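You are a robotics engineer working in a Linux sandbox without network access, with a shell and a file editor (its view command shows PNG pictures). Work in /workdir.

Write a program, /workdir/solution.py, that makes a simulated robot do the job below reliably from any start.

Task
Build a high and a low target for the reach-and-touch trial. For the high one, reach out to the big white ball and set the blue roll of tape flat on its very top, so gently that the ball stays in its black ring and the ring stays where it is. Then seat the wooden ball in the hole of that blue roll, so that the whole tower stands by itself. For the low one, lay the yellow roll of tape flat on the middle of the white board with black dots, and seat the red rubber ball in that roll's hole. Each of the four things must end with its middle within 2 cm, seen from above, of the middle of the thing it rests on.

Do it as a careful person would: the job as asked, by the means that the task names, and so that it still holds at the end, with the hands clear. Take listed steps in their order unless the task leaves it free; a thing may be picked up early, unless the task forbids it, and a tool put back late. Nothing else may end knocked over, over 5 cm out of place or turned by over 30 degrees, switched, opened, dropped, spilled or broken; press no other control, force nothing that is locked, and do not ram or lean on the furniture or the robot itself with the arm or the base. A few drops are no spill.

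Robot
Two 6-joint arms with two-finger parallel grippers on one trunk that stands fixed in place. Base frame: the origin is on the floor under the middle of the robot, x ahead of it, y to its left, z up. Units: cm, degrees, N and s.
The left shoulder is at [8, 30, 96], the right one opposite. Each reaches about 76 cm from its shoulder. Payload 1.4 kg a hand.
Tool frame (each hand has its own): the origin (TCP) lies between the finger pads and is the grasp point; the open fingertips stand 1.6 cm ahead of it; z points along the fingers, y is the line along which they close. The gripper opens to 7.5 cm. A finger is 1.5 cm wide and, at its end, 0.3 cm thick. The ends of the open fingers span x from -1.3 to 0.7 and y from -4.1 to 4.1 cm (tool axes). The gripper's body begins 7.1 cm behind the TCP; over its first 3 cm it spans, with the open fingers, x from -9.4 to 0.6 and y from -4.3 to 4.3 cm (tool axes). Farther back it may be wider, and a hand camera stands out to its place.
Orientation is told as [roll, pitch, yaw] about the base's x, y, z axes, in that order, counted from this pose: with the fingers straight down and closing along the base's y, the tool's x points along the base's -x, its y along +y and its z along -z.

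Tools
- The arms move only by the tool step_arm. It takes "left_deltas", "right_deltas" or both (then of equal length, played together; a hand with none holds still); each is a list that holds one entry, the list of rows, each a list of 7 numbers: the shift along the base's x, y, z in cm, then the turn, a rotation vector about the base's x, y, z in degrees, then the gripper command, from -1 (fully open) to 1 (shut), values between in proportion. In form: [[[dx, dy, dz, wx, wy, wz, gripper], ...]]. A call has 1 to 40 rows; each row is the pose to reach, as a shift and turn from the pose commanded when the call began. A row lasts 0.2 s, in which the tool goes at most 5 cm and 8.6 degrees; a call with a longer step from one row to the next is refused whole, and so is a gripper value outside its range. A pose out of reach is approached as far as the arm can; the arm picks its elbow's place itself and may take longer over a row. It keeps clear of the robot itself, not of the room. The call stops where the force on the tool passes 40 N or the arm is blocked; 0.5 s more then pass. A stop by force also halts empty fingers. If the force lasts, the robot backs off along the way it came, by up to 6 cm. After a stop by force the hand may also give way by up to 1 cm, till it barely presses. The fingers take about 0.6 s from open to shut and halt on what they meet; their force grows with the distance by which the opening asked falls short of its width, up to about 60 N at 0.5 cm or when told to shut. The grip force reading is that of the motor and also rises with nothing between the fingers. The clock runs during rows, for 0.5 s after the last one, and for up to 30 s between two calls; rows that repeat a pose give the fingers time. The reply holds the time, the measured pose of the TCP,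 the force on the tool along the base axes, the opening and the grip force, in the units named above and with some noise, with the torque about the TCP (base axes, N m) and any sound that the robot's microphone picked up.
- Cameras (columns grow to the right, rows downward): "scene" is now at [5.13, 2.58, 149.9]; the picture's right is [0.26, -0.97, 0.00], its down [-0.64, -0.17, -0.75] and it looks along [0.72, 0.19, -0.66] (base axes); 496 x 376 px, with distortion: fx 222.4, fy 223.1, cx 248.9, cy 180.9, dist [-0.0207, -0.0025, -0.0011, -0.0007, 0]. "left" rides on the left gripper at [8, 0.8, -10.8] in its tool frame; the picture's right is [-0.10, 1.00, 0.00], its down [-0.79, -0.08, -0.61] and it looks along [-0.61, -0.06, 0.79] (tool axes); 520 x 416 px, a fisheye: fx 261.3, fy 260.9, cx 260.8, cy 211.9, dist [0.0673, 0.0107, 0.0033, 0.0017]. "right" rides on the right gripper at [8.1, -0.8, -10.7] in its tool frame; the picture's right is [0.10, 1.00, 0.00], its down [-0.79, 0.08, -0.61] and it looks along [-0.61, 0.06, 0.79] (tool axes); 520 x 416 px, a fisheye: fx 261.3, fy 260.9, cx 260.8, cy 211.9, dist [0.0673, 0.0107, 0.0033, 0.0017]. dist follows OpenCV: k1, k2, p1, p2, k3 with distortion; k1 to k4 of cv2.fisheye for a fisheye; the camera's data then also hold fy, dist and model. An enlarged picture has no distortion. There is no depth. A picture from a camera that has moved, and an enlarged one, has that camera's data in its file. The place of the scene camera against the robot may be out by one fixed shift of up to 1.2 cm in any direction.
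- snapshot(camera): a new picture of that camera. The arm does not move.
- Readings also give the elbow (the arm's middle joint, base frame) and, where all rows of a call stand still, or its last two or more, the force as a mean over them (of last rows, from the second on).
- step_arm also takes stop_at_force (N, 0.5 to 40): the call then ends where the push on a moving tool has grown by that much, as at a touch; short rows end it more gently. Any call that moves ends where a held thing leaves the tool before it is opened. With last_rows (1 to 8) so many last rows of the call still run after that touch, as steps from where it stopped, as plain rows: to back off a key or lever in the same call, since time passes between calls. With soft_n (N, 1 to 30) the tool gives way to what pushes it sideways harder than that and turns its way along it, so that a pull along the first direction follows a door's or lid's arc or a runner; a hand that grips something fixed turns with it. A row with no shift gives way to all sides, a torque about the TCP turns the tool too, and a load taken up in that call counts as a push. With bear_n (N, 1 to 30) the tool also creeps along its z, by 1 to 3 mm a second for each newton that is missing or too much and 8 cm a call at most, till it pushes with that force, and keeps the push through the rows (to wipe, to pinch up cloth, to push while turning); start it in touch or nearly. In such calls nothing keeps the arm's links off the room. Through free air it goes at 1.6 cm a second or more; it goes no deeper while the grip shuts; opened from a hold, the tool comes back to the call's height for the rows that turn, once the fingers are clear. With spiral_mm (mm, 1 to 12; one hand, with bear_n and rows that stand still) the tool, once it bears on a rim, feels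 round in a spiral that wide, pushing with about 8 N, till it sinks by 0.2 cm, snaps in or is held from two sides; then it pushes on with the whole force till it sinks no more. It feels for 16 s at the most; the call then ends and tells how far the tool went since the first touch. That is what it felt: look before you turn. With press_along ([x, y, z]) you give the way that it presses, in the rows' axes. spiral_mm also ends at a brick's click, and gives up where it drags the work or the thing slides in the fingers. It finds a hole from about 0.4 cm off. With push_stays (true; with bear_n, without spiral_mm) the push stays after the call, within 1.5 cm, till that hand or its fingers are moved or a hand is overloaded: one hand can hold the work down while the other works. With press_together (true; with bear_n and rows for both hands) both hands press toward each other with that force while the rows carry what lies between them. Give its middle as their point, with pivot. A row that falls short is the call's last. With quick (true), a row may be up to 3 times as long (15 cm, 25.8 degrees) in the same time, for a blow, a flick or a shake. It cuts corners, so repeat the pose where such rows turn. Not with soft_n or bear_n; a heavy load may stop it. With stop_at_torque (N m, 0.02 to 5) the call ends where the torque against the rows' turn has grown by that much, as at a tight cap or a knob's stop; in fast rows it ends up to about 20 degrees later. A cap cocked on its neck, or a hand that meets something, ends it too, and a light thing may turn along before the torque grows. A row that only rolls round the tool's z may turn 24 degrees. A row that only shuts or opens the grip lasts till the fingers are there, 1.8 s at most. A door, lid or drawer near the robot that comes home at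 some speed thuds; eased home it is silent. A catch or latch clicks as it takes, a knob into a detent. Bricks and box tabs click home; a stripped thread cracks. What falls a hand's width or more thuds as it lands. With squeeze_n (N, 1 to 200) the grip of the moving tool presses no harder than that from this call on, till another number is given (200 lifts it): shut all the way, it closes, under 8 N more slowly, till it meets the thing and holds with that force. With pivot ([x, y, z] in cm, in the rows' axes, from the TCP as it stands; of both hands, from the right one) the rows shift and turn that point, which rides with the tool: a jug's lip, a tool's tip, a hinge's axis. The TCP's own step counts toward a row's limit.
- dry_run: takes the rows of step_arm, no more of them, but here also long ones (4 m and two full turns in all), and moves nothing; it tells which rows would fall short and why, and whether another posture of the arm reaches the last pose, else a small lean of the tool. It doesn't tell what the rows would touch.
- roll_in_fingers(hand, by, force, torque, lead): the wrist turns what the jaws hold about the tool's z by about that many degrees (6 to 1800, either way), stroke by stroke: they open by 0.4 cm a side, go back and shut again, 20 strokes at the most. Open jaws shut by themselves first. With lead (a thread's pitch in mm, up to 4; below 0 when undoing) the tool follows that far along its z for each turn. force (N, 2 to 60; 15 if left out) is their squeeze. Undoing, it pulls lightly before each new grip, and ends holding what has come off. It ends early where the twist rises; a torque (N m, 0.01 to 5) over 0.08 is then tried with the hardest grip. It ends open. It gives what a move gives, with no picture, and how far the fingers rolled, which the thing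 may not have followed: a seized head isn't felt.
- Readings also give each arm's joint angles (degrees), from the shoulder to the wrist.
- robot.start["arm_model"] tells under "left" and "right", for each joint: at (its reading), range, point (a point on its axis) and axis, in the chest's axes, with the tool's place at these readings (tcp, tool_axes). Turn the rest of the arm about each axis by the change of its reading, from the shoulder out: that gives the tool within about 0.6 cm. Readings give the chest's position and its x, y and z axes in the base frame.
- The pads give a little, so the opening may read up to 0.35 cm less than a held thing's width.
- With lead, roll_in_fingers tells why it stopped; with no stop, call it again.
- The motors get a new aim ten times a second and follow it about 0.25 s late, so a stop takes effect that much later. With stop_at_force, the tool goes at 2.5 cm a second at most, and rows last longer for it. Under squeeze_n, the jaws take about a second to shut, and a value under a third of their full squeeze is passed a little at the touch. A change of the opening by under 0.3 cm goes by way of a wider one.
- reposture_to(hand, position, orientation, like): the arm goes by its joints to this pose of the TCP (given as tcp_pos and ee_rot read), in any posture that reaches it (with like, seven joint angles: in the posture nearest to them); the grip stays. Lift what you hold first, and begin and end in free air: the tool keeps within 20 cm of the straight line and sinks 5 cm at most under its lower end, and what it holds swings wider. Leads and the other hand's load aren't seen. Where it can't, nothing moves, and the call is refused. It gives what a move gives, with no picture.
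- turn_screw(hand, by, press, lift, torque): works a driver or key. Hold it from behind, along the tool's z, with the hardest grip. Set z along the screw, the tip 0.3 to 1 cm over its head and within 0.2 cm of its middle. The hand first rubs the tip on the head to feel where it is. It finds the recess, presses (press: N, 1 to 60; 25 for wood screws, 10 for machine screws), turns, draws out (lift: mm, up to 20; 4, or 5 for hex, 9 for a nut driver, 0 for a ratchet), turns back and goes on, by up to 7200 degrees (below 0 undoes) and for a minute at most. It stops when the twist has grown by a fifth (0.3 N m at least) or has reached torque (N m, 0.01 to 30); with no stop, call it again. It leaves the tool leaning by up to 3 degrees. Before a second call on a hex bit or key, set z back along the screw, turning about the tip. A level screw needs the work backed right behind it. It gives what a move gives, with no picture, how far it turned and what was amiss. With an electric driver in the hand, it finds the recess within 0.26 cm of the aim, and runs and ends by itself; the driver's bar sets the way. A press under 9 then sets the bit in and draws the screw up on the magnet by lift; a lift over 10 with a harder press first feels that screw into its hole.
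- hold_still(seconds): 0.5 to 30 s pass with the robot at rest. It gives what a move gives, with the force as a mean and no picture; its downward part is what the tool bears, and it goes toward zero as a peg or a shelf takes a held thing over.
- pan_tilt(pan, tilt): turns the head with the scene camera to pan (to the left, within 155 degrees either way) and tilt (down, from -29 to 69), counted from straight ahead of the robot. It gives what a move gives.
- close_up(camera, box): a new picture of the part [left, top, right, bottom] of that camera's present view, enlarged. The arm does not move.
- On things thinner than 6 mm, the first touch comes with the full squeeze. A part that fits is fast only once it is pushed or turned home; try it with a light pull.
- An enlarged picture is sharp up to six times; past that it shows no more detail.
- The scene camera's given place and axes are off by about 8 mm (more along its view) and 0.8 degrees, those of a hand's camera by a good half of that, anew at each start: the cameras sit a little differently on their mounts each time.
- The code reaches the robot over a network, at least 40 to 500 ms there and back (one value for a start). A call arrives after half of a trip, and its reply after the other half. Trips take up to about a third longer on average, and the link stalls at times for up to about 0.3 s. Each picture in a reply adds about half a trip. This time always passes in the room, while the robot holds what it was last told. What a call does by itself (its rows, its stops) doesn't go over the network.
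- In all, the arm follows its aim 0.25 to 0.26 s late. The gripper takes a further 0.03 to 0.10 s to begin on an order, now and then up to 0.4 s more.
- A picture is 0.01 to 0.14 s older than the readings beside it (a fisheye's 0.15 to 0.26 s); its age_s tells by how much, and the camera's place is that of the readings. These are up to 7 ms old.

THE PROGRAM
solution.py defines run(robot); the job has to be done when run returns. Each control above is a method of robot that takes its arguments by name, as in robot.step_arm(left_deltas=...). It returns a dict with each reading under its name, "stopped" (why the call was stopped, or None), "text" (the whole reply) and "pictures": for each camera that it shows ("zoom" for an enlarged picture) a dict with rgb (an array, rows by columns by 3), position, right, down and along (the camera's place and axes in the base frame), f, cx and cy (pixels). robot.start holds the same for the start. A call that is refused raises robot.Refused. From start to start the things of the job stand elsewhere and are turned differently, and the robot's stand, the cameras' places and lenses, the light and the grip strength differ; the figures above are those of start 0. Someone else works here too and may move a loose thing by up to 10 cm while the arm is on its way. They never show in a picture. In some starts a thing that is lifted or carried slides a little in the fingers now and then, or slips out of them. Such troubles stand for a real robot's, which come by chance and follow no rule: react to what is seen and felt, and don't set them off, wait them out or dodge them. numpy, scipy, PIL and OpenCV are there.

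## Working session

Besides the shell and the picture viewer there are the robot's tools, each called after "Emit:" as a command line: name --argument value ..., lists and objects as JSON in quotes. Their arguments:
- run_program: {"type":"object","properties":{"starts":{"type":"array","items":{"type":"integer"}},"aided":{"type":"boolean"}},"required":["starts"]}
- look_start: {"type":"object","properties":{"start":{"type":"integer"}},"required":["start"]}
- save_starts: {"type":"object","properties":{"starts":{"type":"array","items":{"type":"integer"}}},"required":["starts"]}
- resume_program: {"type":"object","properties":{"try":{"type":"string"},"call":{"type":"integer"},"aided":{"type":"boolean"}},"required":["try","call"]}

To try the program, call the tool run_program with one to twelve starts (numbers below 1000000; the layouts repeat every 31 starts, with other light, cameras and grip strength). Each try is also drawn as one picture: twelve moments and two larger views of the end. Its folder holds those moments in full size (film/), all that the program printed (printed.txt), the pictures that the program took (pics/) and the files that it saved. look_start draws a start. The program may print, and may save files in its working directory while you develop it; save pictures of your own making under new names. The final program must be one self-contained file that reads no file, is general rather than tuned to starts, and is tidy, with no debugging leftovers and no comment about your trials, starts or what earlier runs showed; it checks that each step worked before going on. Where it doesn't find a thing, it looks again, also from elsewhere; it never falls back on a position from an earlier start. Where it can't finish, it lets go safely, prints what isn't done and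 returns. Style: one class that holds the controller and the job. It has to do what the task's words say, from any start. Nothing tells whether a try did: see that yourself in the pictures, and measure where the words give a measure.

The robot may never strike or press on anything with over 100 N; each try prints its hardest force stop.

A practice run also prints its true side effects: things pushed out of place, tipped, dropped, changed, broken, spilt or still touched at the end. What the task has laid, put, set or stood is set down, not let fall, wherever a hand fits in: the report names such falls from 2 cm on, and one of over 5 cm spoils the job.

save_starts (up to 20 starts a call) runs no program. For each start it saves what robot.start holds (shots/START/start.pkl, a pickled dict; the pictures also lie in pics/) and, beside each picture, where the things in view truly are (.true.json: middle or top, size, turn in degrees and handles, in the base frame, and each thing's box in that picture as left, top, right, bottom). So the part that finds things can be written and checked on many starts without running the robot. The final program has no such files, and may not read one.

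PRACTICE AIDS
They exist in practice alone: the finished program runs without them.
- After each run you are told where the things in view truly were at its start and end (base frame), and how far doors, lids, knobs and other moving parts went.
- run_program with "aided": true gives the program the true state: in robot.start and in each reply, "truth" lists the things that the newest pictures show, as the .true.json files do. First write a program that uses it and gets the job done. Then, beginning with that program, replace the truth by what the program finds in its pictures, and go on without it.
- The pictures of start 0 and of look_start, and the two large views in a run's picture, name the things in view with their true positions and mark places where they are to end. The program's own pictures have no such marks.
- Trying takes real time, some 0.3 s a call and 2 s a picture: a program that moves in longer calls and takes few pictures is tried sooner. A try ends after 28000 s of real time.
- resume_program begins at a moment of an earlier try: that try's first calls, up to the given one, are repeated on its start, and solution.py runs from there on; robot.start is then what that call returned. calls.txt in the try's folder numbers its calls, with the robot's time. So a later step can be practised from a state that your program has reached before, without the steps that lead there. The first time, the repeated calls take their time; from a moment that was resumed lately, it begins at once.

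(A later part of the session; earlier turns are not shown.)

```bash
cd /workdir && ls dev runs && cat dev/vision.py
```

```text
dev:
OUT.pkl
OUT2.pkl
V.pkl
chk.py
chk2.py
chk3.py
chk4.py
fing.py
fing2.py
fr.py
fr2.py
hsv.py
kin.py
mount.py
sheet.py
tab.py
table.py
vis.py
vision.py

runs:
003_start0
004_start0
005_start0
005_start4
005_start5
005_start6
006_start13
006_start27
006_start3
006_start4
006_start8
006_start9
import cv2
import numpy as np
from scipy.ndimage import map_coordinates
from scipy.spatial.transform import Rotation

UP = np.array([0.0, 0.0, 1.0])

# Sizes of the things, cm.
RADIUS = {"white ball": 5.0, "wooden ball": 2.5, "red ball": 3.0, "blue roll": 3.1, "yellow roll": 3.1}
ROLL_HALF, ROLL_CORE, ROLL_HOLE = 0.95, 2.0, 1.7
DOTS = np.array([[(i - 3.5) * 1.65, (j - 2) * 1.65, 0.0] for i in range(8) for j in range(5)])

# Hue range, least saturation, and the mix of red, green and blue that peaks on the thing.
COLOUR = {
    "red ball": ((345, 375), 0.38, (1.0, -0.5, -0.5)),
    "wooden ball": ((18, 42), 0.27, (1.0, 0.0, -1.0)),
    "yellow roll": ((42, 66), 0.40, (0.5, 0.5, -1.0)),
    "blue roll": ((205, 238), 0.30, (-0.8, -0.2, 1.0)),
    "white ball": (None, None, (0.34, 0.33, 0.33)),
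}

# Outline of one open finger as the hand camera sees it, tool frame, with samples a segment.
FINGER = np.array([[-3.6, 3.75, -2.65], [-1.8, 3.75, 0.12], [-0.54, 3.75, 1.5], [0.48, 3.75, 1.51],
                   [0.66, 3.93, 1.34], [0.73, 4.39, -1.43], [0.7, 5.92, -5.06]])
FINGER_SAMPLES = (8, 6, 3, 2, 8, 10)


def unit(v):
    return v / (np.linalg.norm(v, axis=-1, keepdims=True) + 1e-12)


def flat(v):
    """Length of a vector seen from above."""
    return float(np.hypot(v[0], v[1]))


def turn(rotvec):
    return Rotation.from_rotvec(rotvec, degrees=True).as_matrix()


def turn_of(matrix):
    return Rotation.from_matrix(matrix).as_rotvec(degrees=True)


def angle(a, b):
    return float(np.degrees(np.arccos(np.clip(unit(a) @ unit(b), -1, 1))))


def across(axis):
    """Two unit vectors square to the axis and to each other."""
    a = unit(np.cross(axis, np.eye(3)[np.argmin(np.abs(axis))]))
    return np.array([a, np.cross(unit(axis), a)])


def prepare(picture):
    """The picture with its axes as a matrix and its colour cast taken out."""
    rgb = picture["rgb"].astype(np.float32) + 1
    grey = rgb.mean(2)
    plain = (grey > 30) & (grey < 235) & (np.ptp(rgb, axis=2) < 0.3 * grey)
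    if plain.sum() > 500:
        rgb /= np.median(rgb[plain] / grey[plain, None], axis=0)
    rgb = cv2.GaussianBlur(rgb, (0, 0), 0.9)
    axes = np.array([picture["right"], picture["down"], picture["along"]], float).T
    return dict(picture, img=rgb, hsv=cv2.cvtColor(rgb / 255, cv2.COLOR_RGB2HSV), axes=axes,
                position=np.array(picture["position"], float), hidden=np.zeros(grey.shape, np.float32))


def project(pic, points):
    v = (points - pic["position"]) @ pic["axes"]
    k = pic.get("dist")
    if pic.get("model") == "fisheye":
        r = np.hypot(v[..., 0], v[..., 1]) + 1e-9
        a = np.arctan2(r, v[..., 2])
        s = a * np.polyval([*k[::-1], 1], a * a) / r
        x, y = v[..., 0] * s, v[..., 1] * s
    else:
        z = np.maximum(v[..., 2], 1e-3)
        x, y = v[..., 0] / z, v[..., 1] / z
        if k is not None:
            r = x * x + y * y
            s = 1 + r * (k[0] + r * (k[1] + r * k[4]))
            x, y = (x * s + 2 * k[2] * x * y + k[3] * (r + 2 * x * x),
                    y * s + 2 * k[3] * x * y + k[2] * (r + 2 * y * y))
    return np.stack([pic["cx"] + pic["f"] * x, pic["cy"] + pic.get("fy", pic["f"]) * y], -1)


def rays(pic, pixels):
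    xy = (np.reshape(pixels, (-1, 2)) - [pic["cx"], pic["cy"]]) / [pic["f"], pic.get("fy", pic["f"])]
    k = pic.get("dist")
    if pic.get("model") == "fisheye":
        r = a = np.linalg.norm(xy, axis=1) + 1e-9
        for _ in range(12):
            a = r / np.polyval([*k[::-1], 1], a * a)
        v = np.c_[xy * (np.sin(a) / r)[:, None], np.cos(a)]
    else:
        if k is not None:
            xy = cv2.undistortPoints(xy[:, None], np.eye(3), np.asarray(k, float))[:, 0]
        v = np.c_[xy, np.ones(len(xy))]
    return unit(v @ pic["axes"].T)


def on_level(pic, pixels, z):
    """Where the pixels' rays meet the level z."""
    d = rays(pic, pixels)
    return pic["position"] + d * ((z - pic["position"][2]) / np.minimum(d[:, 2:], -0.02))


def sample(image, pixels, outside=0.0):
    return map_coordinates(image, [pixels[..., 1], pixels[..., 0]], order=1, cval=outside)


def in_sight(pic, pixels, margin=3):
    h, w = pic["hidden"].shape
    inside = ((pixels >= margin) & (pixels <= [w - 1 - margin, h - 1 - margin])).all(-1)
    return inside & (sample(pic["hidden"], pixels, 1.0) < 0.5)


def fit_outline(pic, image, outline, x, spread, reaches, step=2.0, shaded=0.0):
    """Moves an outline onto the edges where the image falls off outward.

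    outline(x0) gives a function from the parameters to points in space, and the way outward at
    each. spread is how far each parameter may be from 0. Returns the parameters and the shares
    of the outline that are in sight and that lie on an edge.
    """
    x = np.array(x, float)
    seen = hit = np.zeros(1)
    for reach in reaches:
        points, tangent, outward = outline(x)
        base = points(x)
        at = project(pic, base)
        along = unit(project(pic, base + 0.01 * tangent) - at)
        normal = along[:, ::-1] * [1, -1]
        normal *= np.sign(((project(pic, base + 0.01 * outward) - at) * normal).sum(1))[:, None]
        t = np.arange(-reach - 1, reach + 1.01, 0.5)
        line = at[:, None] + t[:, None] * normal[:, None]
        values = sample(image, line)
        fall = (values[:, :-2] - values[:, 2:]) * in_sight(pic, line[:, 1:-1])
        i, k = np.arange(len(at)), (fall * (1 - 0.4 * (t[1:-1] / reach) ** 2))[:, 1:-1].argmax(1) + 1
        a, b, c = fall[i, k - 1], fall[i, k], fall[i, k + 1]
        offset = t[k + 1] + 0.5 * np.clip((a - c) / np.minimum(2 * (a - 2 * b + c), -1e-6), -1, 1)
        edge, seen = at + (offset[:, None] + shaded) * normal, in_sight(pic, at)
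        trust = seen * (b > step) * np.clip(b / (3 * step), 0, 1)
        if np.count_nonzero(trust) < 8:
            return x, 0.0, 0.0
        scale = max(0.5, reach / 4)
        for _ in range(3):
            miss = [((project(pic, points(x + d)) - edge) * normal).sum(1)
                    for d in np.vstack([np.zeros(len(x)), 0.01 * np.eye(len(x))])]
            slope = (np.array(miss[1:]) - miss[0]) / 0.01
            weight = trust / (1 + (miss[0] / (2 * scale)) ** 2) ** 2 / scale ** 2
            stiff = 1 / np.square(spread)
            x -= np.linalg.solve((slope * weight) @ slope.T + np.diag(stiff), (slope * weight) @ miss[0] + stiff * x)
        hit = (trust > 0) & (np.abs(miss[0]) < 1.0)
    return x, float(seen.mean()), float(hit.mean())


def masks(pic, name):
    hue, saturation, value = np.moveaxis(pic["hsv"], 2, 0)
    hues, least, _ = COLOUR[name]
    if hues is None:
        return [(saturation < 0.2) & (value > level) for level in (0.52, 0.64, 0.76, 0.88)]
    return [((hue - hues[0]) % 360 < hues[1] - hues[0]) & (saturation > least) & (saturation * value > 0.07)]


def blobs(mask, least_area):
    mask = cv2.morphologyEx(mask.astype(np.uint8), cv2.MORPH_CLOSE, np.ones((3, 3), np.uint8))
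    found = cv2.findContours(mask, cv2.RETR_EXTERNAL, cv2.CHAIN_APPROX_NONE)[0]
    found = sorted((c for c in found if cv2.contourArea(c) > least_area), key=cv2.contourArea, reverse=True)
    return [c[:, 0].astype(float) for c in found[:12]]


def cone_through(pic, contour):
    """Way to the middle, and half angle, of the circle that most of the contour lies on."""
    d = rays(pic, contour)[in_sight(pic, contour, 2)]
    if len(d) < 12:
        return None
    rng = np.random.default_rng(0)
    first, gap = rng.integers(len(d), size=300), rng.integers(max(3, len(d) // 30), max(5, len(d) // 3), size=300)
    a, b, c = (d[(first + i * gap) % len(d)] for i in range(3))
    way = unit(np.cross(b - a, c - a))
    way *= np.sign((way * a).sum(1))[:, None]
    half = np.arccos(np.clip((way * a).sum(1), -1, 1))
    near = np.abs(np.arccos(np.clip(way @ d.T, -1, 1)) - half[:, None]) * pic["f"] < 1.0
    best = np.argmax(near.sum(1) * (half < 0.7) / np.sqrt(half + 10 / pic["f"]))
    return (way[best], half[best]) if 3 < half[best] * pic["f"] and half[best] < 0.7 else None


def ring(axis, count):
    a = np.arange(count) * 2 * np.pi / count
    return np.c_[np.cos(a), np.sin(a)] @ across(axis)


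def fit_ball(pic, name, guess):
    radius, eye = RADIUS[name], pic["position"]

    def outline(x0):
        outward = ring(guess + x0 - eye, 90)

        def points(x):
            way = guess + x - eye
            sine = min(radius / np.linalg.norm(way), 0.95)
            out = unit(outward - np.outer(outward @ unit(way), unit(way)))
            return guess + x + radius * (np.sqrt(1 - sine ** 2) * out - sine * unit(way))
        return points, np.cross(unit(guess + x0 - eye), outward), outward

    size = pic["f"] * radius / np.linalg.norm(guess - eye)
    x, seen, hit = fit_outline(pic, pic["img"] @ np.float32(COLOUR[name][2]), outline, np.zeros(3),
                               np.full(3, 20.0), (max(2, size // 10), 2.5, 2), shaded=0.3)
    return dict(centre=guess + x, axis=UP, seen=seen, hit=hit, body=guess + x + 0.6 * radius * ring(guess - eye, 16))


def fit_roll(pic, name, guess, axis, lean=10.0):
    radius, eye, plane = RADIUS[name], pic["position"], across(axis)
    spokes = ring(axis, 64)

    def outline(x0):
        swing = turn(x0[3:] @ plane)
        view = (eye - guess - x0[:3]) @ swing
        wall = spokes @ view > radius
        parts = []
        for side in (1, -1):
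            face = side * view @ axis > ROLL_HALF
            e = spokes[wall != face]
            parts.append((radius * e + side * ROLL_HALF * axis, np.cross(axis, e), e + side * axis))
            if side * view @ axis - ROLL_HALF > 0.25 * np.linalg.norm(view):
                e = spokes[::2]
                parts.append((ROLL_CORE * e + side * ROLL_HALF * axis, np.cross(axis, e), -e))
        level = view - axis * (view @ axis)
        if np.linalg.norm(level) > max(radius * 1.1, 0.3 * np.linalg.norm(view)):
            for side in (1, -1):
                e = turn(side * axis * np.degrees(np.arccos(radius / np.linalg.norm(level)))) @ unit(level)
                parts.append((radius * e + np.outer(np.linspace(-0.7, 0.7, 6), axis),
                              np.tile(axis, (6, 1)), np.tile(e, (6, 1))))
        local, tangent, outward = (np.vstack(p) for p in zip(*parts))
        return (lambda x: guess + x[:3] + local @ turn(x[3:] @ plane).T), tangent @ swing.T, outward @ swing.T

    size = pic["f"] * radius / np.linalg.norm(guess - eye)
    x, seen, hit = fit_outline(pic, pic["img"] @ np.float32(COLOUR[name][2]), outline, np.zeros(5),
                               np.array([5, 5, 5, lean, lean]), (max(2, size // 4), max(2, size // 7), 4, 2.5, 2))
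    centre, swing = guess + x[:3], turn(x[3:] @ plane)
    return dict(centre=centre, axis=swing @ axis, seen=seen, hit=hit, body=centre + 2.8 * spokes[::4] @ swing.T)


def sound(pic, name, fit):
    """Whether a fit lies on edges for most of its outline and has the thing's colour within."""
    if fit["hit"] < max(0.2, 0.55 * fit["seen"]):
        return False
    body = project(pic, fit["body"])
    body = body[in_sight(pic, body)]
    return len(body) < 3 or sample(masks(pic, name)[0].astype(np.float32), body).mean() > 0.5


def find(pic, name, likely, axes=(UP,), guess=None):
    """The best fit of the named ball or roll whose middle passes likely(), or None."""
    fits = []
    if guess is not None:
        fits.append(fit_ball(pic, name, guess) if "ball" in name else fit_roll(pic, name, guess, axes[0]))
    for mask in masks(pic, name):
        for contour in blobs(mask, 0.8 * (pic["f"] * RADIUS[name] / 130) ** 2):
            if "ball" in name:
                cone = cone_through(pic, contour)
                if cone:
                    centre = pic["position"] + cone[0] * RADIUS[name] / np.sin(cone[1])
                    if likely(centre, 2.5):
                        fits.append(fit_ball(pic, name, centre))
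            else:
                d = rays(pic, cv2.convexHull(contour.astype(np.float32)))
                i, j = np.unravel_index(np.argmin(d @ d.T), (len(d), len(d)))
                way = rays(pic, cv2.minAreaRect(contour.astype(np.float32))[0])[0]
                centre = pic["position"] + way * 2.05 * RADIUS[name] / np.linalg.norm(d[i] - d[j])
                if likely(centre, 2.5):
                    fits += [fit_roll(pic, name, centre, axis) for axis in axes]
    fits = [f for f in fits if sound(pic, name, f) and likely(f["centre"], 1.0)]
    return max(fits, key=lambda f: f["hit"], default=None)


def dark_dots(pic):
    """Middles of the dark spots that lie within one white patch, the patch with most of them."""
    grey = pic["img"].mean(2)
    light = cv2.dilate(grey, np.ones((25, 25), np.uint8))
    mask = ((grey > 0.72 * light) & (grey > 110) & (pic["hsv"][..., 1] < 0.25)).astype(np.uint8)
    contours, tree = cv2.findContours(mask, cv2.RETR_CCOMP, cv2.CHAIN_APPROX_NONE)
    groups = {}
    for contour, link in zip(contours, tree[0] if contours else []):
        m = cv2.moments(contour)
        if link[3] >= 0 and m["m00"] > 12:
            oval = 4 * np.pi * np.sqrt(max(m["mu20"] * m["mu02"] - m["mu11"] ** 2, 0)) / m["m00"]
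            if m["m00"] > 0.96 * oval:
                groups.setdefault(link[3], []).append([m["m10"] / m["m00"], m["m01"] / m["m00"], m["m00"]])
    dots = np.array(max(groups.values(), key=len, default=[[0, 0, 1]]))
    size = dots[:, 2] / np.median(dots[:, 2])
    return dots[(size > 0.45) & (size < 3), :2]


def find_dots(pic):
    """Middle and axes of the board's field of dots, or None."""
    dots = dark_dots(pic)
    if len(dots) < 14:
        return None
    spots = on_level(pic, dots, pic["position"][2] - 1)
    steps = spots[:, None] - spots[None]
    length = np.linalg.norm(steps, axis=2) + 1e3 * np.eye(len(dots))
    pitch = np.median(np.sort(length, 1)[:, :3])
    near = steps[length < 1.2 * pitch]
    heading = np.degrees(np.angle(np.sum((near[:, 0] + 1j * near[:, 1]) ** 4))) / 4
    spots = pic["position"] + (spots - pic["position"]) * 1.65 / pitch
    trials = []
    for axes in (turn(UP * heading), turn(UP * (heading + 90))):
        shifts = np.stack(np.meshgrid(np.arange(-4, 4, 0.25), np.arange(-3, 3, 0.25), [0]), -1).reshape(-1, 3)
        local = ((spots - spots.mean(0)) @ axes)[None] - shifts[:, None]
        cost = np.minimum(np.linalg.norm(local[:, :, None] - DOTS, axis=3).min(2), 1.0).sum(1)
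        trials.append((cost.min(), spots.mean(0) + axes @ shifts[cost.argmin()], axes))
    _, centre, axes = min(trials, key=lambda trial: trial[0])
    d = rays(pic, dots) @ pic["axes"]
    good = np.zeros(len(dots), bool)
    for slack in (0.6, 0.3, 0.12):
        model = (centre + DOTS @ axes.T - pic["position"]) @ pic["axes"]
        miss = np.linalg.norm(np.cross(d[:, None], model[None]), axis=2)
        good = miss.min(1) < slack
        if good.sum() < 12:
            return None
        pairs = DOTS[miss.argmin(1)[good]]
        spin, shift = cv2.solvePnPRefineLM(pairs, 300 * d[good, :2] / d[good, 2:], np.diag([300.0, 300, 1]), None,
                                           cv2.Rodrigues(pic["axes"].T @ axes)[0],
                                           ((centre - pic["position"]) @ pic["axes"])[:, None].copy())
        centre, axes = pic["position"] + pic["axes"] @ shift[:, 0], pic["axes"] @ cv2.Rodrigues(spin)[0]
    if good.mean() < 0.8 or (np.ptp(pairs, axis=0) < np.ptp(DOTS, axis=0) - 0.1).any():
        return None
    return dict(centre=centre, axes=axes, axis=axes[:, 2], n=int(good.sum()))


def finger_edges(opening=7.5):
    """Points, tangents and outward ways of both fingers' outlines in the tool frame."""
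    points = np.vstack([a + np.outer((np.arange(n) + 0.5) / n, b - a)
                        for a, b, n in zip(FINGER, FINGER[1:], FINGER_SAMPLES)]) - [0, (7.5 - opening) / 2, 0]
    tangent = np.repeat(unit(np.diff(FINGER, axis=0)), FINGER_SAMPLES, axis=0)
    outward = np.cross(tangent, [-0.5, 0.25, 0.8])
    return [np.vstack([v, v * [1, -1, 1]]) for v in (points, tangent, outward)]


def fit_mount(pic):
    """Place and axes of a hand camera in the tool frame, from the outline of the open fingers."""
    points, tangent, outward = finger_edges()
    eye, axes, dark = pic["position"], pic["axes"], -pic["img"].mean(2)
    normal = unit(project(pic, points + 0.01 * outward) - project(pic, points))
    side = np.arange(-1.2, 1.21, 0.1)
    shifts = np.stack(np.meshgrid(side, side, np.arange(-2.1, 2.11, 0.3)), -1).reshape(-1, 3)
    u, v = np.moveaxis(np.round(project(pic, points - (shifts @ axes.T)[:, None])).astype(int), 2, 0)
    down, right = np.gradient(-dark)
    score = np.clip(right[v, u] * normal[:, 0] + down[v, u] * normal[:, 1], -1, 4).mean(1)

    def moved(x):
        return eye + (points - eye - axes @ x[:3]) @ axes @ turn(x[3:]) @ axes.T

    x, _, hit = fit_outline(pic, dark, lambda x0: (moved, tangent, outward), [*shifts[score.argmax()], 0, 0, 0],
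                            np.array([0.4, 0.4, 0.8, 0.3, 0.3, 0.3]), (3, 2, 2), step=1.5)
    return eye + axes @ x[:3], axes @ turn(x[3:]), hit
```

```bash
cd /workdir && cat dev/table.py dev/kin.py dev/chk3.py dev/sheet.py && cat solution.py
```

```text
from vision import *
# The plan of the table: cells of CELL cm, the first of them at CORNER.
CELL, CORNER, CELLS = 0.25, np.array([15.0, -60.0]), (360, 460)


def cell_of(points):
    """Column and row of the plan under the points."""
    return ((points[..., :2] - CORNER) / CELL)[..., ::-1]


def disc(radius):
    return cv2.getStructuringElement(cv2.MORPH_ELLIPSE, (2 * int(radius / CELL) + 1,) * 2)


def depth_in(mask):
    """Distance from each cell to the mask's border in cm, below zero outside the mask."""
    inside, outside = (cv2.distanceTransform(m.astype(np.uint8), cv2.DIST_L2, 5) for m in (mask > 0, mask == 0))
    return CELL * (inside - outside)


def table_plan(pic, level, loose, dbg=None):
    """Maps of the distance from the table's edge and from the apparatus that stands on it.

    loose lists, for each loose thing, points that span it."""
    ground = np.dstack([np.moveaxis(np.indices(CELLS), 0, 2) * CELL + CORNER, np.full(CELLS, level)])
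    pixels = project(pic, ground)
    plan = np.dstack([sample(pic["img"][..., c], pixels) for c in range(3)])
    plan = cv2.morphologyEx(plan, cv2.MORPH_OPEN, disc(0.75))
    shade = cv2.GaussianBlur(np.log(plan.mean(2) + 10), (0, 0), 1.2)
    slope = np.hypot(*np.gradient(shade)) / CELL
    covered = np.zeros(CELLS, np.uint8)
    for points in loose:
        spots = np.vstack([points, on_level(pic, project(pic, points), level)])
        cv2.fillConvexPoly(covered, cv2.convexHull(cell_of(spots).astype(np.int32)), 1)
    even = cv2.morphologyEx((slope < 0.08).astype(np.uint8), cv2.MORPH_OPEN, disc(0.75))
    count, labels = cv2.connectedComponents(even & (1 - covered), connectivity=4)
    around = (cv2.dilate(covered, disc(3)) > covered) & (labels > 0)
    tone = np.median(shade[around])
    bare = np.zeros(CELLS, np.uint8)
    for label in np.flatnonzero(np.bincount(labels[around], minlength=count) * CELL ** 2 > 12):
        if abs(np.median(shade[labels == label]) - tone) < 0.15:
            bare[labels == label] = 1
    bare = cv2.dilate(bare, disc(0.5))
    top = cv2.fillConvexPoly(np.zeros(CELLS, np.uint8), cv2.convexHull(cv2.findNonZero(bare)), 1)
    fixed = cv2.morphologyEx(top & (1 - bare) & (1 - cv2.dilate(covered, disc(0.5))), cv2.MORPH_OPEN,
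                             np.ones((int(8 / CELL) + 1,) * 2, np.uint8))
    if dbg is not None: dbg.update(plan=plan,slope=slope,bare=bare,top=top,fixed=fixed)
    return depth_in(top), -depth_in(fixed)
import numpy as np, pickle
from scipy.spatial.transform import Rotation as Rot
from scipy.optimize import least_squares
R0=np.diag([-1.,1,-1])
class Arm:
    def __init__(s,start,hand):
        m=start['arm_model'][hand]; k=[0,1,3,4,5,6]
        s.at=np.array(m['at'])[k]; s.rng=np.array(m['range'])[k]
        c=np.array(start['chest position'])
        s.pt=np.array(m['point'])[k]+c; s.ax=np.array(m['axis'])[k]; s.ax/=np.linalg.norm(s.ax,axis=1)[:,None]
        s.tcp=np.array(m['tcp'])+c; s.R=np.array(m['tool_axes']).T
    def fk(s,q,all=False):
        R=np.eye(3); t=np.zeros(3); P=[];A=[]
        for i in range(6):
            P.append(R@s.pt[i]+t);A.append(R@s.ax[i])
            Ri=Rot.from_rotvec(s.ax[i]*np.radians(q[i]-s.at[i])).as_matrix()
            t=t+R@(s.pt[i]-Ri@s.pt[i]); R=R@Ri
        if all: return R@s.tcp+t,R@s.R,np.array(P),np.array(A)
        return R@s.tcp+t,R@s.R
    def ik(s,p,R,q0=None,margin=0):
        q=np.array(s.at if q0 is None else q0,float)
        for it in range(60):
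            pp,RR,P,A=s.fk(q,True)
            e=np.r_[p-pp,20*Rot.from_matrix(R@RR.T).as_rotvec()]
            if np.linalg.norm(e)<0.01: break
            J=np.vstack([np.cross(A,pp-P).T,20*A.T])
            dq=np.degrees(J.T@np.linalg.solve(J@J.T+1.0*np.eye(6),e))
            dq*=min(1,20/np.abs(dq).max())
            q=np.clip(q+dq,s.rng[:,0]+margin,s.rng[:,1]-margin)
        return q,np.linalg.norm(e)
def ori(yaw,tilt):
    return Rot.from_euler('z',yaw,degrees=True).as_matrix()@Rot.from_euler('y',-tilt,degrees=True).as_matrix()@R0
if __name__=='__main__':
    np.set_printoptions(precision=1,suppress=True,linewidth=200)
    st=pickle.load(open('../shots/0/start.pkl','rb'))
    a=Arm(st,'right')
    print(a.R, Rot.from_euler('xyz',st['right_ee_rot'],degrees=True).as_matrix()@R0)
    for p in [(66,-22,97.5),(71,-17,97.5),(76,-27,97.5),(76,-17,97.5),(76,-27,102)]:
        print(p)
        for tilt in range(-90,91,10):
            row=''
            for yaw in range(-180,180,10):
                q,e=a.ik(np.array(p),ori(yaw,tilt))
                row+='#' if e<0.05 else ('+' if e<1 else '.')
            print('%4d'%tilt,row)
from table import *
import pickle,glob
np.set_printoptions(precision=1,suppress=True,linewidth=220)
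ims=[]
for f in sorted(glob.glob('../runs/006*/log.pkl')):
    log=pickle.load(open(f,'rb'));P=prepare(log[-1][1]['pictures']['zoom'])
    F={c:find(P,c,lambda p,k:abs(p[2]-88)<10*k and abs(p[1])<55 and 20<p[0]<100) for c in RADIUS}
    print(f,{k:v and v['centre'] for k,v in F.items()})
    T={t['name']:np.array(t['centre']) for t in log[0][1]['truth']}
    H={'white ball':5.2,'wooden ball':2.5,'red ball':3,'blue roll':.95,'yellow roll':.95}
    C={k:on_level(P,project(P,v['centre']),85+H[k])[0] for k,v in F.items()}
    b=T['dot calibration board']+C['wooden ball']-T['wooden ball']
    loose=[c+RADIUS[k]*np.vstack([ring(UP,16),ring(c-P['position'],16)]) for k,c in C.items()]+[b+np.array([[5.5*i,7.5*j,.3] for i in(1,-1) for j in (1,-1)])]
    D={};table_plan(P,85,loose,D)
    im=np.clip(D['plan'][...,::-1]*1.3,0,255).astype(np.uint8).copy()
    for k,c in(('bare',(0,255,0)),('top',(255,0,0)),('fixed',(0,0,255))): cv2.drawContours(im,cv2.findContours(D[k],cv2.RETR_LIST,1)[0],-1,c)
    ims+=[im[::-1,::-1],cv2.cvtColor(np.clip(D['slope']*1000,0,255).astype(np.uint8),cv2.COLOR_GRAY2BGR)[::-1,::-1]]
cv2.imwrite('../pics/a.png',np.vstack([np.hstack(ims[i:i+4]) for i in range(0,12,4)]))
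import sys
from PIL import Image, ImageDraw
def sheet(files,out,cols=3,scale=1.0):
    ims=[Image.open(f).convert('RGB') for f in files]
    w=int(max(i.width for i in ims)*scale);h=int(max(i.height for i in ims)*scale)
    S=Image.new('RGB',(w*cols,h*((len(ims)+cols-1)//cols)))
    for k,(i,f) in enumerate(zip(ims,files)):
        i=i.resize((int(i.width*scale),int(i.height*scale)),Image.LANCZOS)
        ImageDraw.Draw(i).text((3,3),'/'.join(f.split('/')[-3:]),fill=(0,255,0))
        S.paste(i,(w*(k%cols),h*(k//cols)))
    S.save(out)
if __name__=='__main__':
    sheet(sys.argv[4:],sys.argv[1],int(sys.argv[2]),float(sys.argv[3]))
import numpy as np, pickle
from scipy.spatial.transform import Rotation as Rot
from scipy.optimize import least_squares
R0=np.diag([-1.,1,-1])
class Arm:
    def __init__(s,start,hand):
        m=start['arm_model'][hand]; k=[0,1,3,4,5,6]
        s.at=np.array(m['at'])[k]; s.rng=np.array(m['range'])[k]
        c=np.array(start['chest position'])
        s.pt=np.array(m['point'])[k]+c; s.ax=np.array(m['axis'])[k]; s.ax/=np.linalg.norm(s.ax,axis=1)[:,None]
        s.tcp=np.array(m['tcp'])+c; s.R=np.array(m['tool_axes']).T
    def fk(s,q,all=False):
        R=np.eye(3); t=np.zeros(3); P=[];A=[]
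        for i in range(6):
            P.append(R@s.pt[i]+t);A.append(R@s.ax[i])
            Ri=Rot.from_rotvec(s.ax[i]*np.radians(q[i]-s.at[i])).as_matrix()
            t=t+R@(s.pt[i]-Ri@s.pt[i]); R=R@Ri
        if all: return R@s.tcp+t,R@s.R,np.array(P),np.array(A)
        return R@s.tcp+t,R@s.R
    def ik(s,p,R,q0=None,margin=0):
        q=np.array(s.at if q0 is None else q0,float)
        for it in range(60):
            pp,RR,P,A=s.fk(q,True)
            e=np.r_[p-pp,20*Rot.from_matrix(R@RR.T).as_rotvec()]
            if np.linalg.norm(e)<0.01: break
            J=np.vstack([np.cross(A,pp-P).T,20*A.T])
            dq=np.degrees(J.T@np.linalg.solve(J@J.T+1.0*np.eye(6),e))
            dq*=min(1,20/np.abs(dq).max())
            q=np.clip(q+dq,s.rng[:,0]+margin,s.rng[:,1]-margin)
        return q,np.linalg.norm(e)
def ori(yaw,tilt):
    return Rot.from_euler('z',yaw,degrees=True).as_matrix()@Rot.from_euler('y',-tilt,degrees=True).as_matrix()@R0

def run(robot):
    log=[('start',robot.start,None)]
    S={'r':robot.start}
    def call(name,tag=None,**k):
        r=getattr(robot,name)(**k); log.append((name,r,tag))
        if 'left_tcp_pos' in r: S['r']=r
        return r
    def pose(h):
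        r=S['r']; return np.array(r[h+'_tcp_pos']),Rot.from_euler('xyz',r[h+'_ee_rot'],degrees=True).as_matrix()@R0
    def move(h,p,R,g=-1):
        p0,Rn=pose(h); d=np.array(p)-p0; w=np.degrees(Rot.from_matrix(R@Rn.T).as_rotvec())
        n=int(max(np.linalg.norm(d)/3,np.linalg.norm(w)/6))+1
        rows=[[*(d*(i+1)/n),*(w*(i+1)/n),g] for i in range(n)]
        r=call('step_arm',**{h+'_deltas':[[[float(x) for x in q] for q in rows]]})
    for h,s in(('left',1),('right',-1)):
        move(h,pose(h)[0]+(0,0,12),ori(0,10))
        move(h,(32,46*s,103),ori(25*s,25))
    call('pan_tilt',pan=-3,tilt=52)
    call('snapshot',camera='scene')
    call('close_up',camera='scene',box=[98,74,398,302])
    pickle.dump(log,open('log.pkl','wb'))
```

View /workdir/start0/pics/000_scene.png

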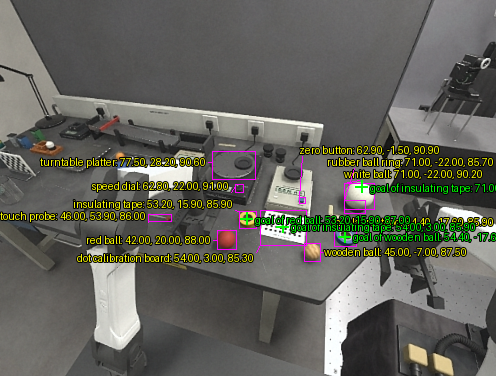

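```bash
cd /workdir && mkdir -p pics && ls runs/006_start13 runs/006_start13/pics runs/005_start4/pics && python3 dev/sheet.py pics/a.png 3 1.0 runs/006_start{13,27,3,4,8,9}/pics/*zoom*.png && python3 - <<'E'
import pickle
st=pickle.load(open('shots/0/start.pkl','rb'))
for k,v in st.items():
    if k not in('pictures','text'): print(k,v)
E
```

```text
runs/005_start4/pics:
000_left.json
000_left.png
000_right.json
000_right.png
000_scene.json
000_scene.png
004_scene.json
004_scene.png
005_zoom.json
005_zoom.png
006_zoom.json
006_zoom.png
007_zoom.json
007_zoom.png
008_zoom.json
008_zoom.png
009_zoom.json
009_zoom.png
010_zoom.json
010_zoom.png
012_right.json
012_right.png
015_right.json
015_right.png
045_right.json
045_right.png
047_right.json
047_right.png
050_right.json
050_right.png
052_right.json
052_right.png
082_right.json
082_right.png
085_right.json
085_right.png
087_right.json
087_right.png
117_right.json
117_right.png
120_right.json
120_right.png
122_left.json
122_left.png
124_left.json
124_left.png
154_left.json
154_left.png
183_left.json
183_left.png
186_left.json
186_left.png

runs/006_start13:
calls.txt
film
film.png
log.pkl
pics
printed.txt
solution.py

runs/006_start13/pics:
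000_left.json
000_left.png
000_right.json
000_right.png
000_scene.json
000_scene.png
007_scene.json
007_scene.png
008_zoom.json
008_zoom.png
stopped None
t 0.0
left_tcp_pos [39.83, 30.04, 88.47]
left_ee_rot [0.2, -0.3, -0.3]
left_wrist_force [-0.6, -1.1, 0.4]
left_torque [0.0, 0.0, 0.01]
left_grip_width 7.5
left_finger_force 0.1
left_joint angles [0.1, 26.8, 0.0, 93.2, 59.7, 90.2, -0.2]
left_elbow [19.9, 29.99, 119.59]
right_tcp_pos [39.74, -30.11, 88.41]
right_ee_rot [0.2, -0.1, 0.0]
right_wrist_force [0.3, -0.9, 0.1]
right_torque [0.02, -0.01, 0.0]
right_grip_width 7.5
right_finger_force 0.1
right_joint angles [-0.2, 26.8, 0.0, 93.3, 59.8, 89.8, -0.3]
right_elbow [19.9, -30.1, 119.61]
chest position [-0.0, -0.0, 96.0]
chest axes [[1.0, 0.0, 0.0], [0.0, 1.0, 0.0], [0.0, 0.0, 1.0]]
head pan, tilt [14.9, 41.6]
arm_model {'left': {'at': [0.09, 26.76, 0.0, 93.23, 59.71, 90.22, -0.25], 'range': [[-148.0, 173.0], [-88.0, 118.0], [0.0, 0.0], [2.0, 175.0], [-88.0, 88.0], [2.0, 178.0], [-118.0, 118.0]], 'point': [[6.0, 30.0, -4.09], [8.0, 29.99, 0.0], [8.0, 29.99, 0.0], [19.89, 29.98, 23.57], [44.11, 29.94, 16.52], [48.09, 29.94, 9.14], [44.16, 29.96, 5.59]], 'axis': [[0.0, 0.0, -1.0], [0.0015, 1.0, 0.0], [0.0, 0.0, 0.0], [0.0015, 1.0, 0.0], [0.0015, 1.0, 0.0], [1.0, -0.0015, 0.0051], [-0.0051, -0.0039, 1.0]], 'slides': [False, False, False, False, False, False, False], 'tcp': [39.83, 30.03, -7.53], 'tool_axes': [[-1.0, 0.0059, -0.0051], [0.0059, 1.0, 0.0039], [0.0051, 0.0039, -1.0]]}, 'right': {'at': [-0.23, 26.8, 0.0, 93.32, 59.82, 89.85, -0.27], 'range': [[-148.0, 173.0], [-88.0, 118.0], [0.0, 0.0], [2.0, 175.0], [-88.0, 88.0], [2.0, 178.0], [-118.0, 118.0]], 'point': [[6.0, -30.0, -4.09], [8.0, -30.01, 0.0], [8.0, -30.01, 0.0], [19.9, -30.05, 23.56], [44.11, -30.15, 16.46],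 [48.06, -30.17, 9.06], [44.12, -30.15, 5.53]], 'axis': [[0.0, 0.0, 1.0], [0.0041, 1.0, 0.0], [0.0, 0.0, 0.0], [0.0041, 1.0, 0.0], [0.0041, 1.0, 0.0], [-1.0, 0.0041, -0.0011], [0.0011, 0.0027, -1.0]], 'slides': [False, False, False, False, False, False, False], 'tcp': [39.73, -30.11, -7.58], 'tool_axes': [[-1.0, -0.0007, -0.0011], [-0.0007, 1.0, 0.0027], [0.0011, 0.0027, -1.0]]}}
```

View /workdir/pics/a.png

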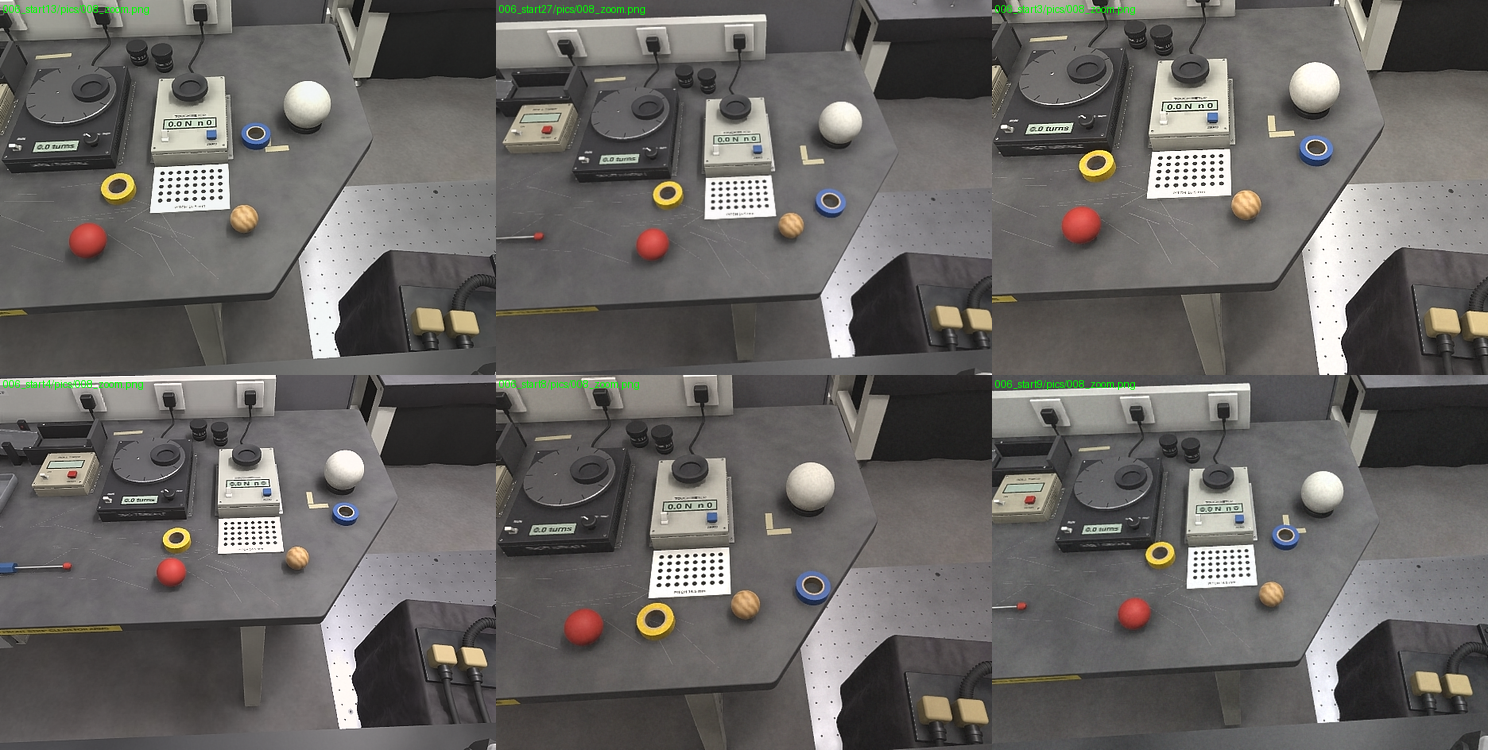

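```bash
cd /workdir && python3 dev/sheet.py pics/a.png 4 0.75 runs/005_start4/pics/{012,015,045,047,050,052,082,085,087,117,120}_right.png runs/005_start4/pics/154_left.png && cat runs/005_start4/calls.txt | head -20; sed -n 30,200p runs/005_start4/solution.py
```

```text
1 1.8 s step_arm
2 3.6 s step_arm
3 4.8 s pan_tilt
4 4.9 s snapshot
5 5.2 s close_up
6 5.3 s close_up
7 5.5 s close_up
8 5.7 s close_up
9 6.0 s close_up
10 6.1 s close_up
11 8.7 s step_arm
12 8.8 s snapshot
13 10.7 s step_arm
14 10.8 s snapshot
15 11.8 s step_arm
16 12.6 s step_arm
17 13.4 s step_arm
18 14.3 s step_arm
19 15.1 s step_arm
20 15.9 s step_arm
        return q,np.linalg.norm(e)
def ori(yaw,tilt):
    return Rot.from_euler('z',yaw,degrees=True).as_matrix()@Rot.from_euler('y',-tilt,degrees=True).as_matrix()@R0

def run(robot):
    np.set_printoptions(precision=2,suppress=True,linewidth=200)
    log=[('start',robot.start,None)]
    S={'r':robot.start}
    def call(name,tag=None,**k):
        r=getattr(robot,name)(**k); log.append((name,r,tag))
        if 'left_tcp_pos' in r: S['r']=r
        return r
    def pose(h):
        r=S['r']; return np.array(r[h+'_tcp_pos']),Rot.from_euler('xyz',r[h+'_ee_rot'],degrees=True).as_matrix()@R0
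    def joints(h): return np.array(S['r'][h+'_joint angles'])[[0,1,3,4,5,6]]
    arm={h:Arm(robot.start,h) for h in ('left','right')}
    cmd={h:pose(h) for h in arm}
    def move(h,p,R,g=-1,dwell=0,kind='move'):
        q,e=arm[h].ik(np.array(p),R,joints(h),2)
        if e>0.05: print('unreachable',p); return None
        p0,Rn=cmd[h]; d=np.array(p)-p0; w=np.degrees(Rot.from_matrix(R@Rn.T).as_rotvec())
        n=int(max(np.linalg.norm(d)/3,np.linalg.norm(w)/6))+1
        rows=[[*(d*(i+1)/n),*(w*(i+1)/n),g] for i in range(n)]
        rows+=rows[-1:]*dwell
        r=call('step_arm',(kind,h,np.array(p),R,q),**{h+'_deltas':[[[float(x) for x in q] for q in rows]]})
        cmd[h]=np.array(p,float),R
        if kind=='move':
            p1,R1=pose(h)
            print(h,'to',np.array(p),'err',p1-p,q-joints(h),r['stopped'],[k for k in r if 'reach' in k])
        return q
    def ident(h):
        q0,_=arm[h].ik(*cmd[h],joints(h))
        s=np.array([.5,1,-1,1,.7,.7])*[1,1,1,1,1,1]
        for a in [-2,2,-2,-1.5,-1,-.5,0,.25,.5,.75,1,1.25,1.5,1.5,1.5,2,1,0,-.5,-1,-1,-1,-2,0]:
            move(h,*arm[h].fk(q0+a*s),kind='ident')
    move('left',(40,32,104),ori(0,20))
    move('right',(40,-32,104),ori(0,20))
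    r=call('pan_tilt',pan=-5,tilt=50)
    r=call('snapshot',camera='scene')
    for t in r['truth']:
        if t['name'] in('insulating tape','white ball','wooden ball','red ball','dot calibration board'):
            P=r['pictures']['scene'];v=np.array(t['centre'])-P['position'];cx=P['cx']+P['f']*(v@P['right'])/(v@P['along']);cy=P['cy']+P['f']*(v@P['down'])/(v@P['along'])
            z=call('close_up',t['name'],camera='scene',box=[int(cx-41),int(cy-31),int(cx+41),int(cy+31)])
    W=np.array([t['centre'] for t in r['truth'] if t['name']=='white ball'][0]); o=W-(71,-22,90.2)
    for h,L in (('right',[((45,-10,98),30,30,0),((52,-17,97),15,35,1),((52,-5,98),35,45,0),((42,-14,96),50,15,0),((48,-20,98),45,55,0),((50,-22,100),45,70,1),((56,-24,100),25,70,0),((62,-23,101),8,70,0),((69,-22,102),8,72,1),((69,-22,102),30,72,0),((45,-35,102),0,50,0)]),
                ('left',[((42,20,99),-15,25,0),((50,16,98),-20,30,1),((52,5,98),-30,40,1),((45,8,98),-50,30,0),((45,15,99),-40,55,0)])):
        for p,y,t,i in L:
            if move(h,np.array(p)+o,ori(y,t),dwell=2) is None: continue
            call('snapshot',camera=h)
            if i: ident(h)
    pickle.dump(log,open('log.pkl','wb'))
```

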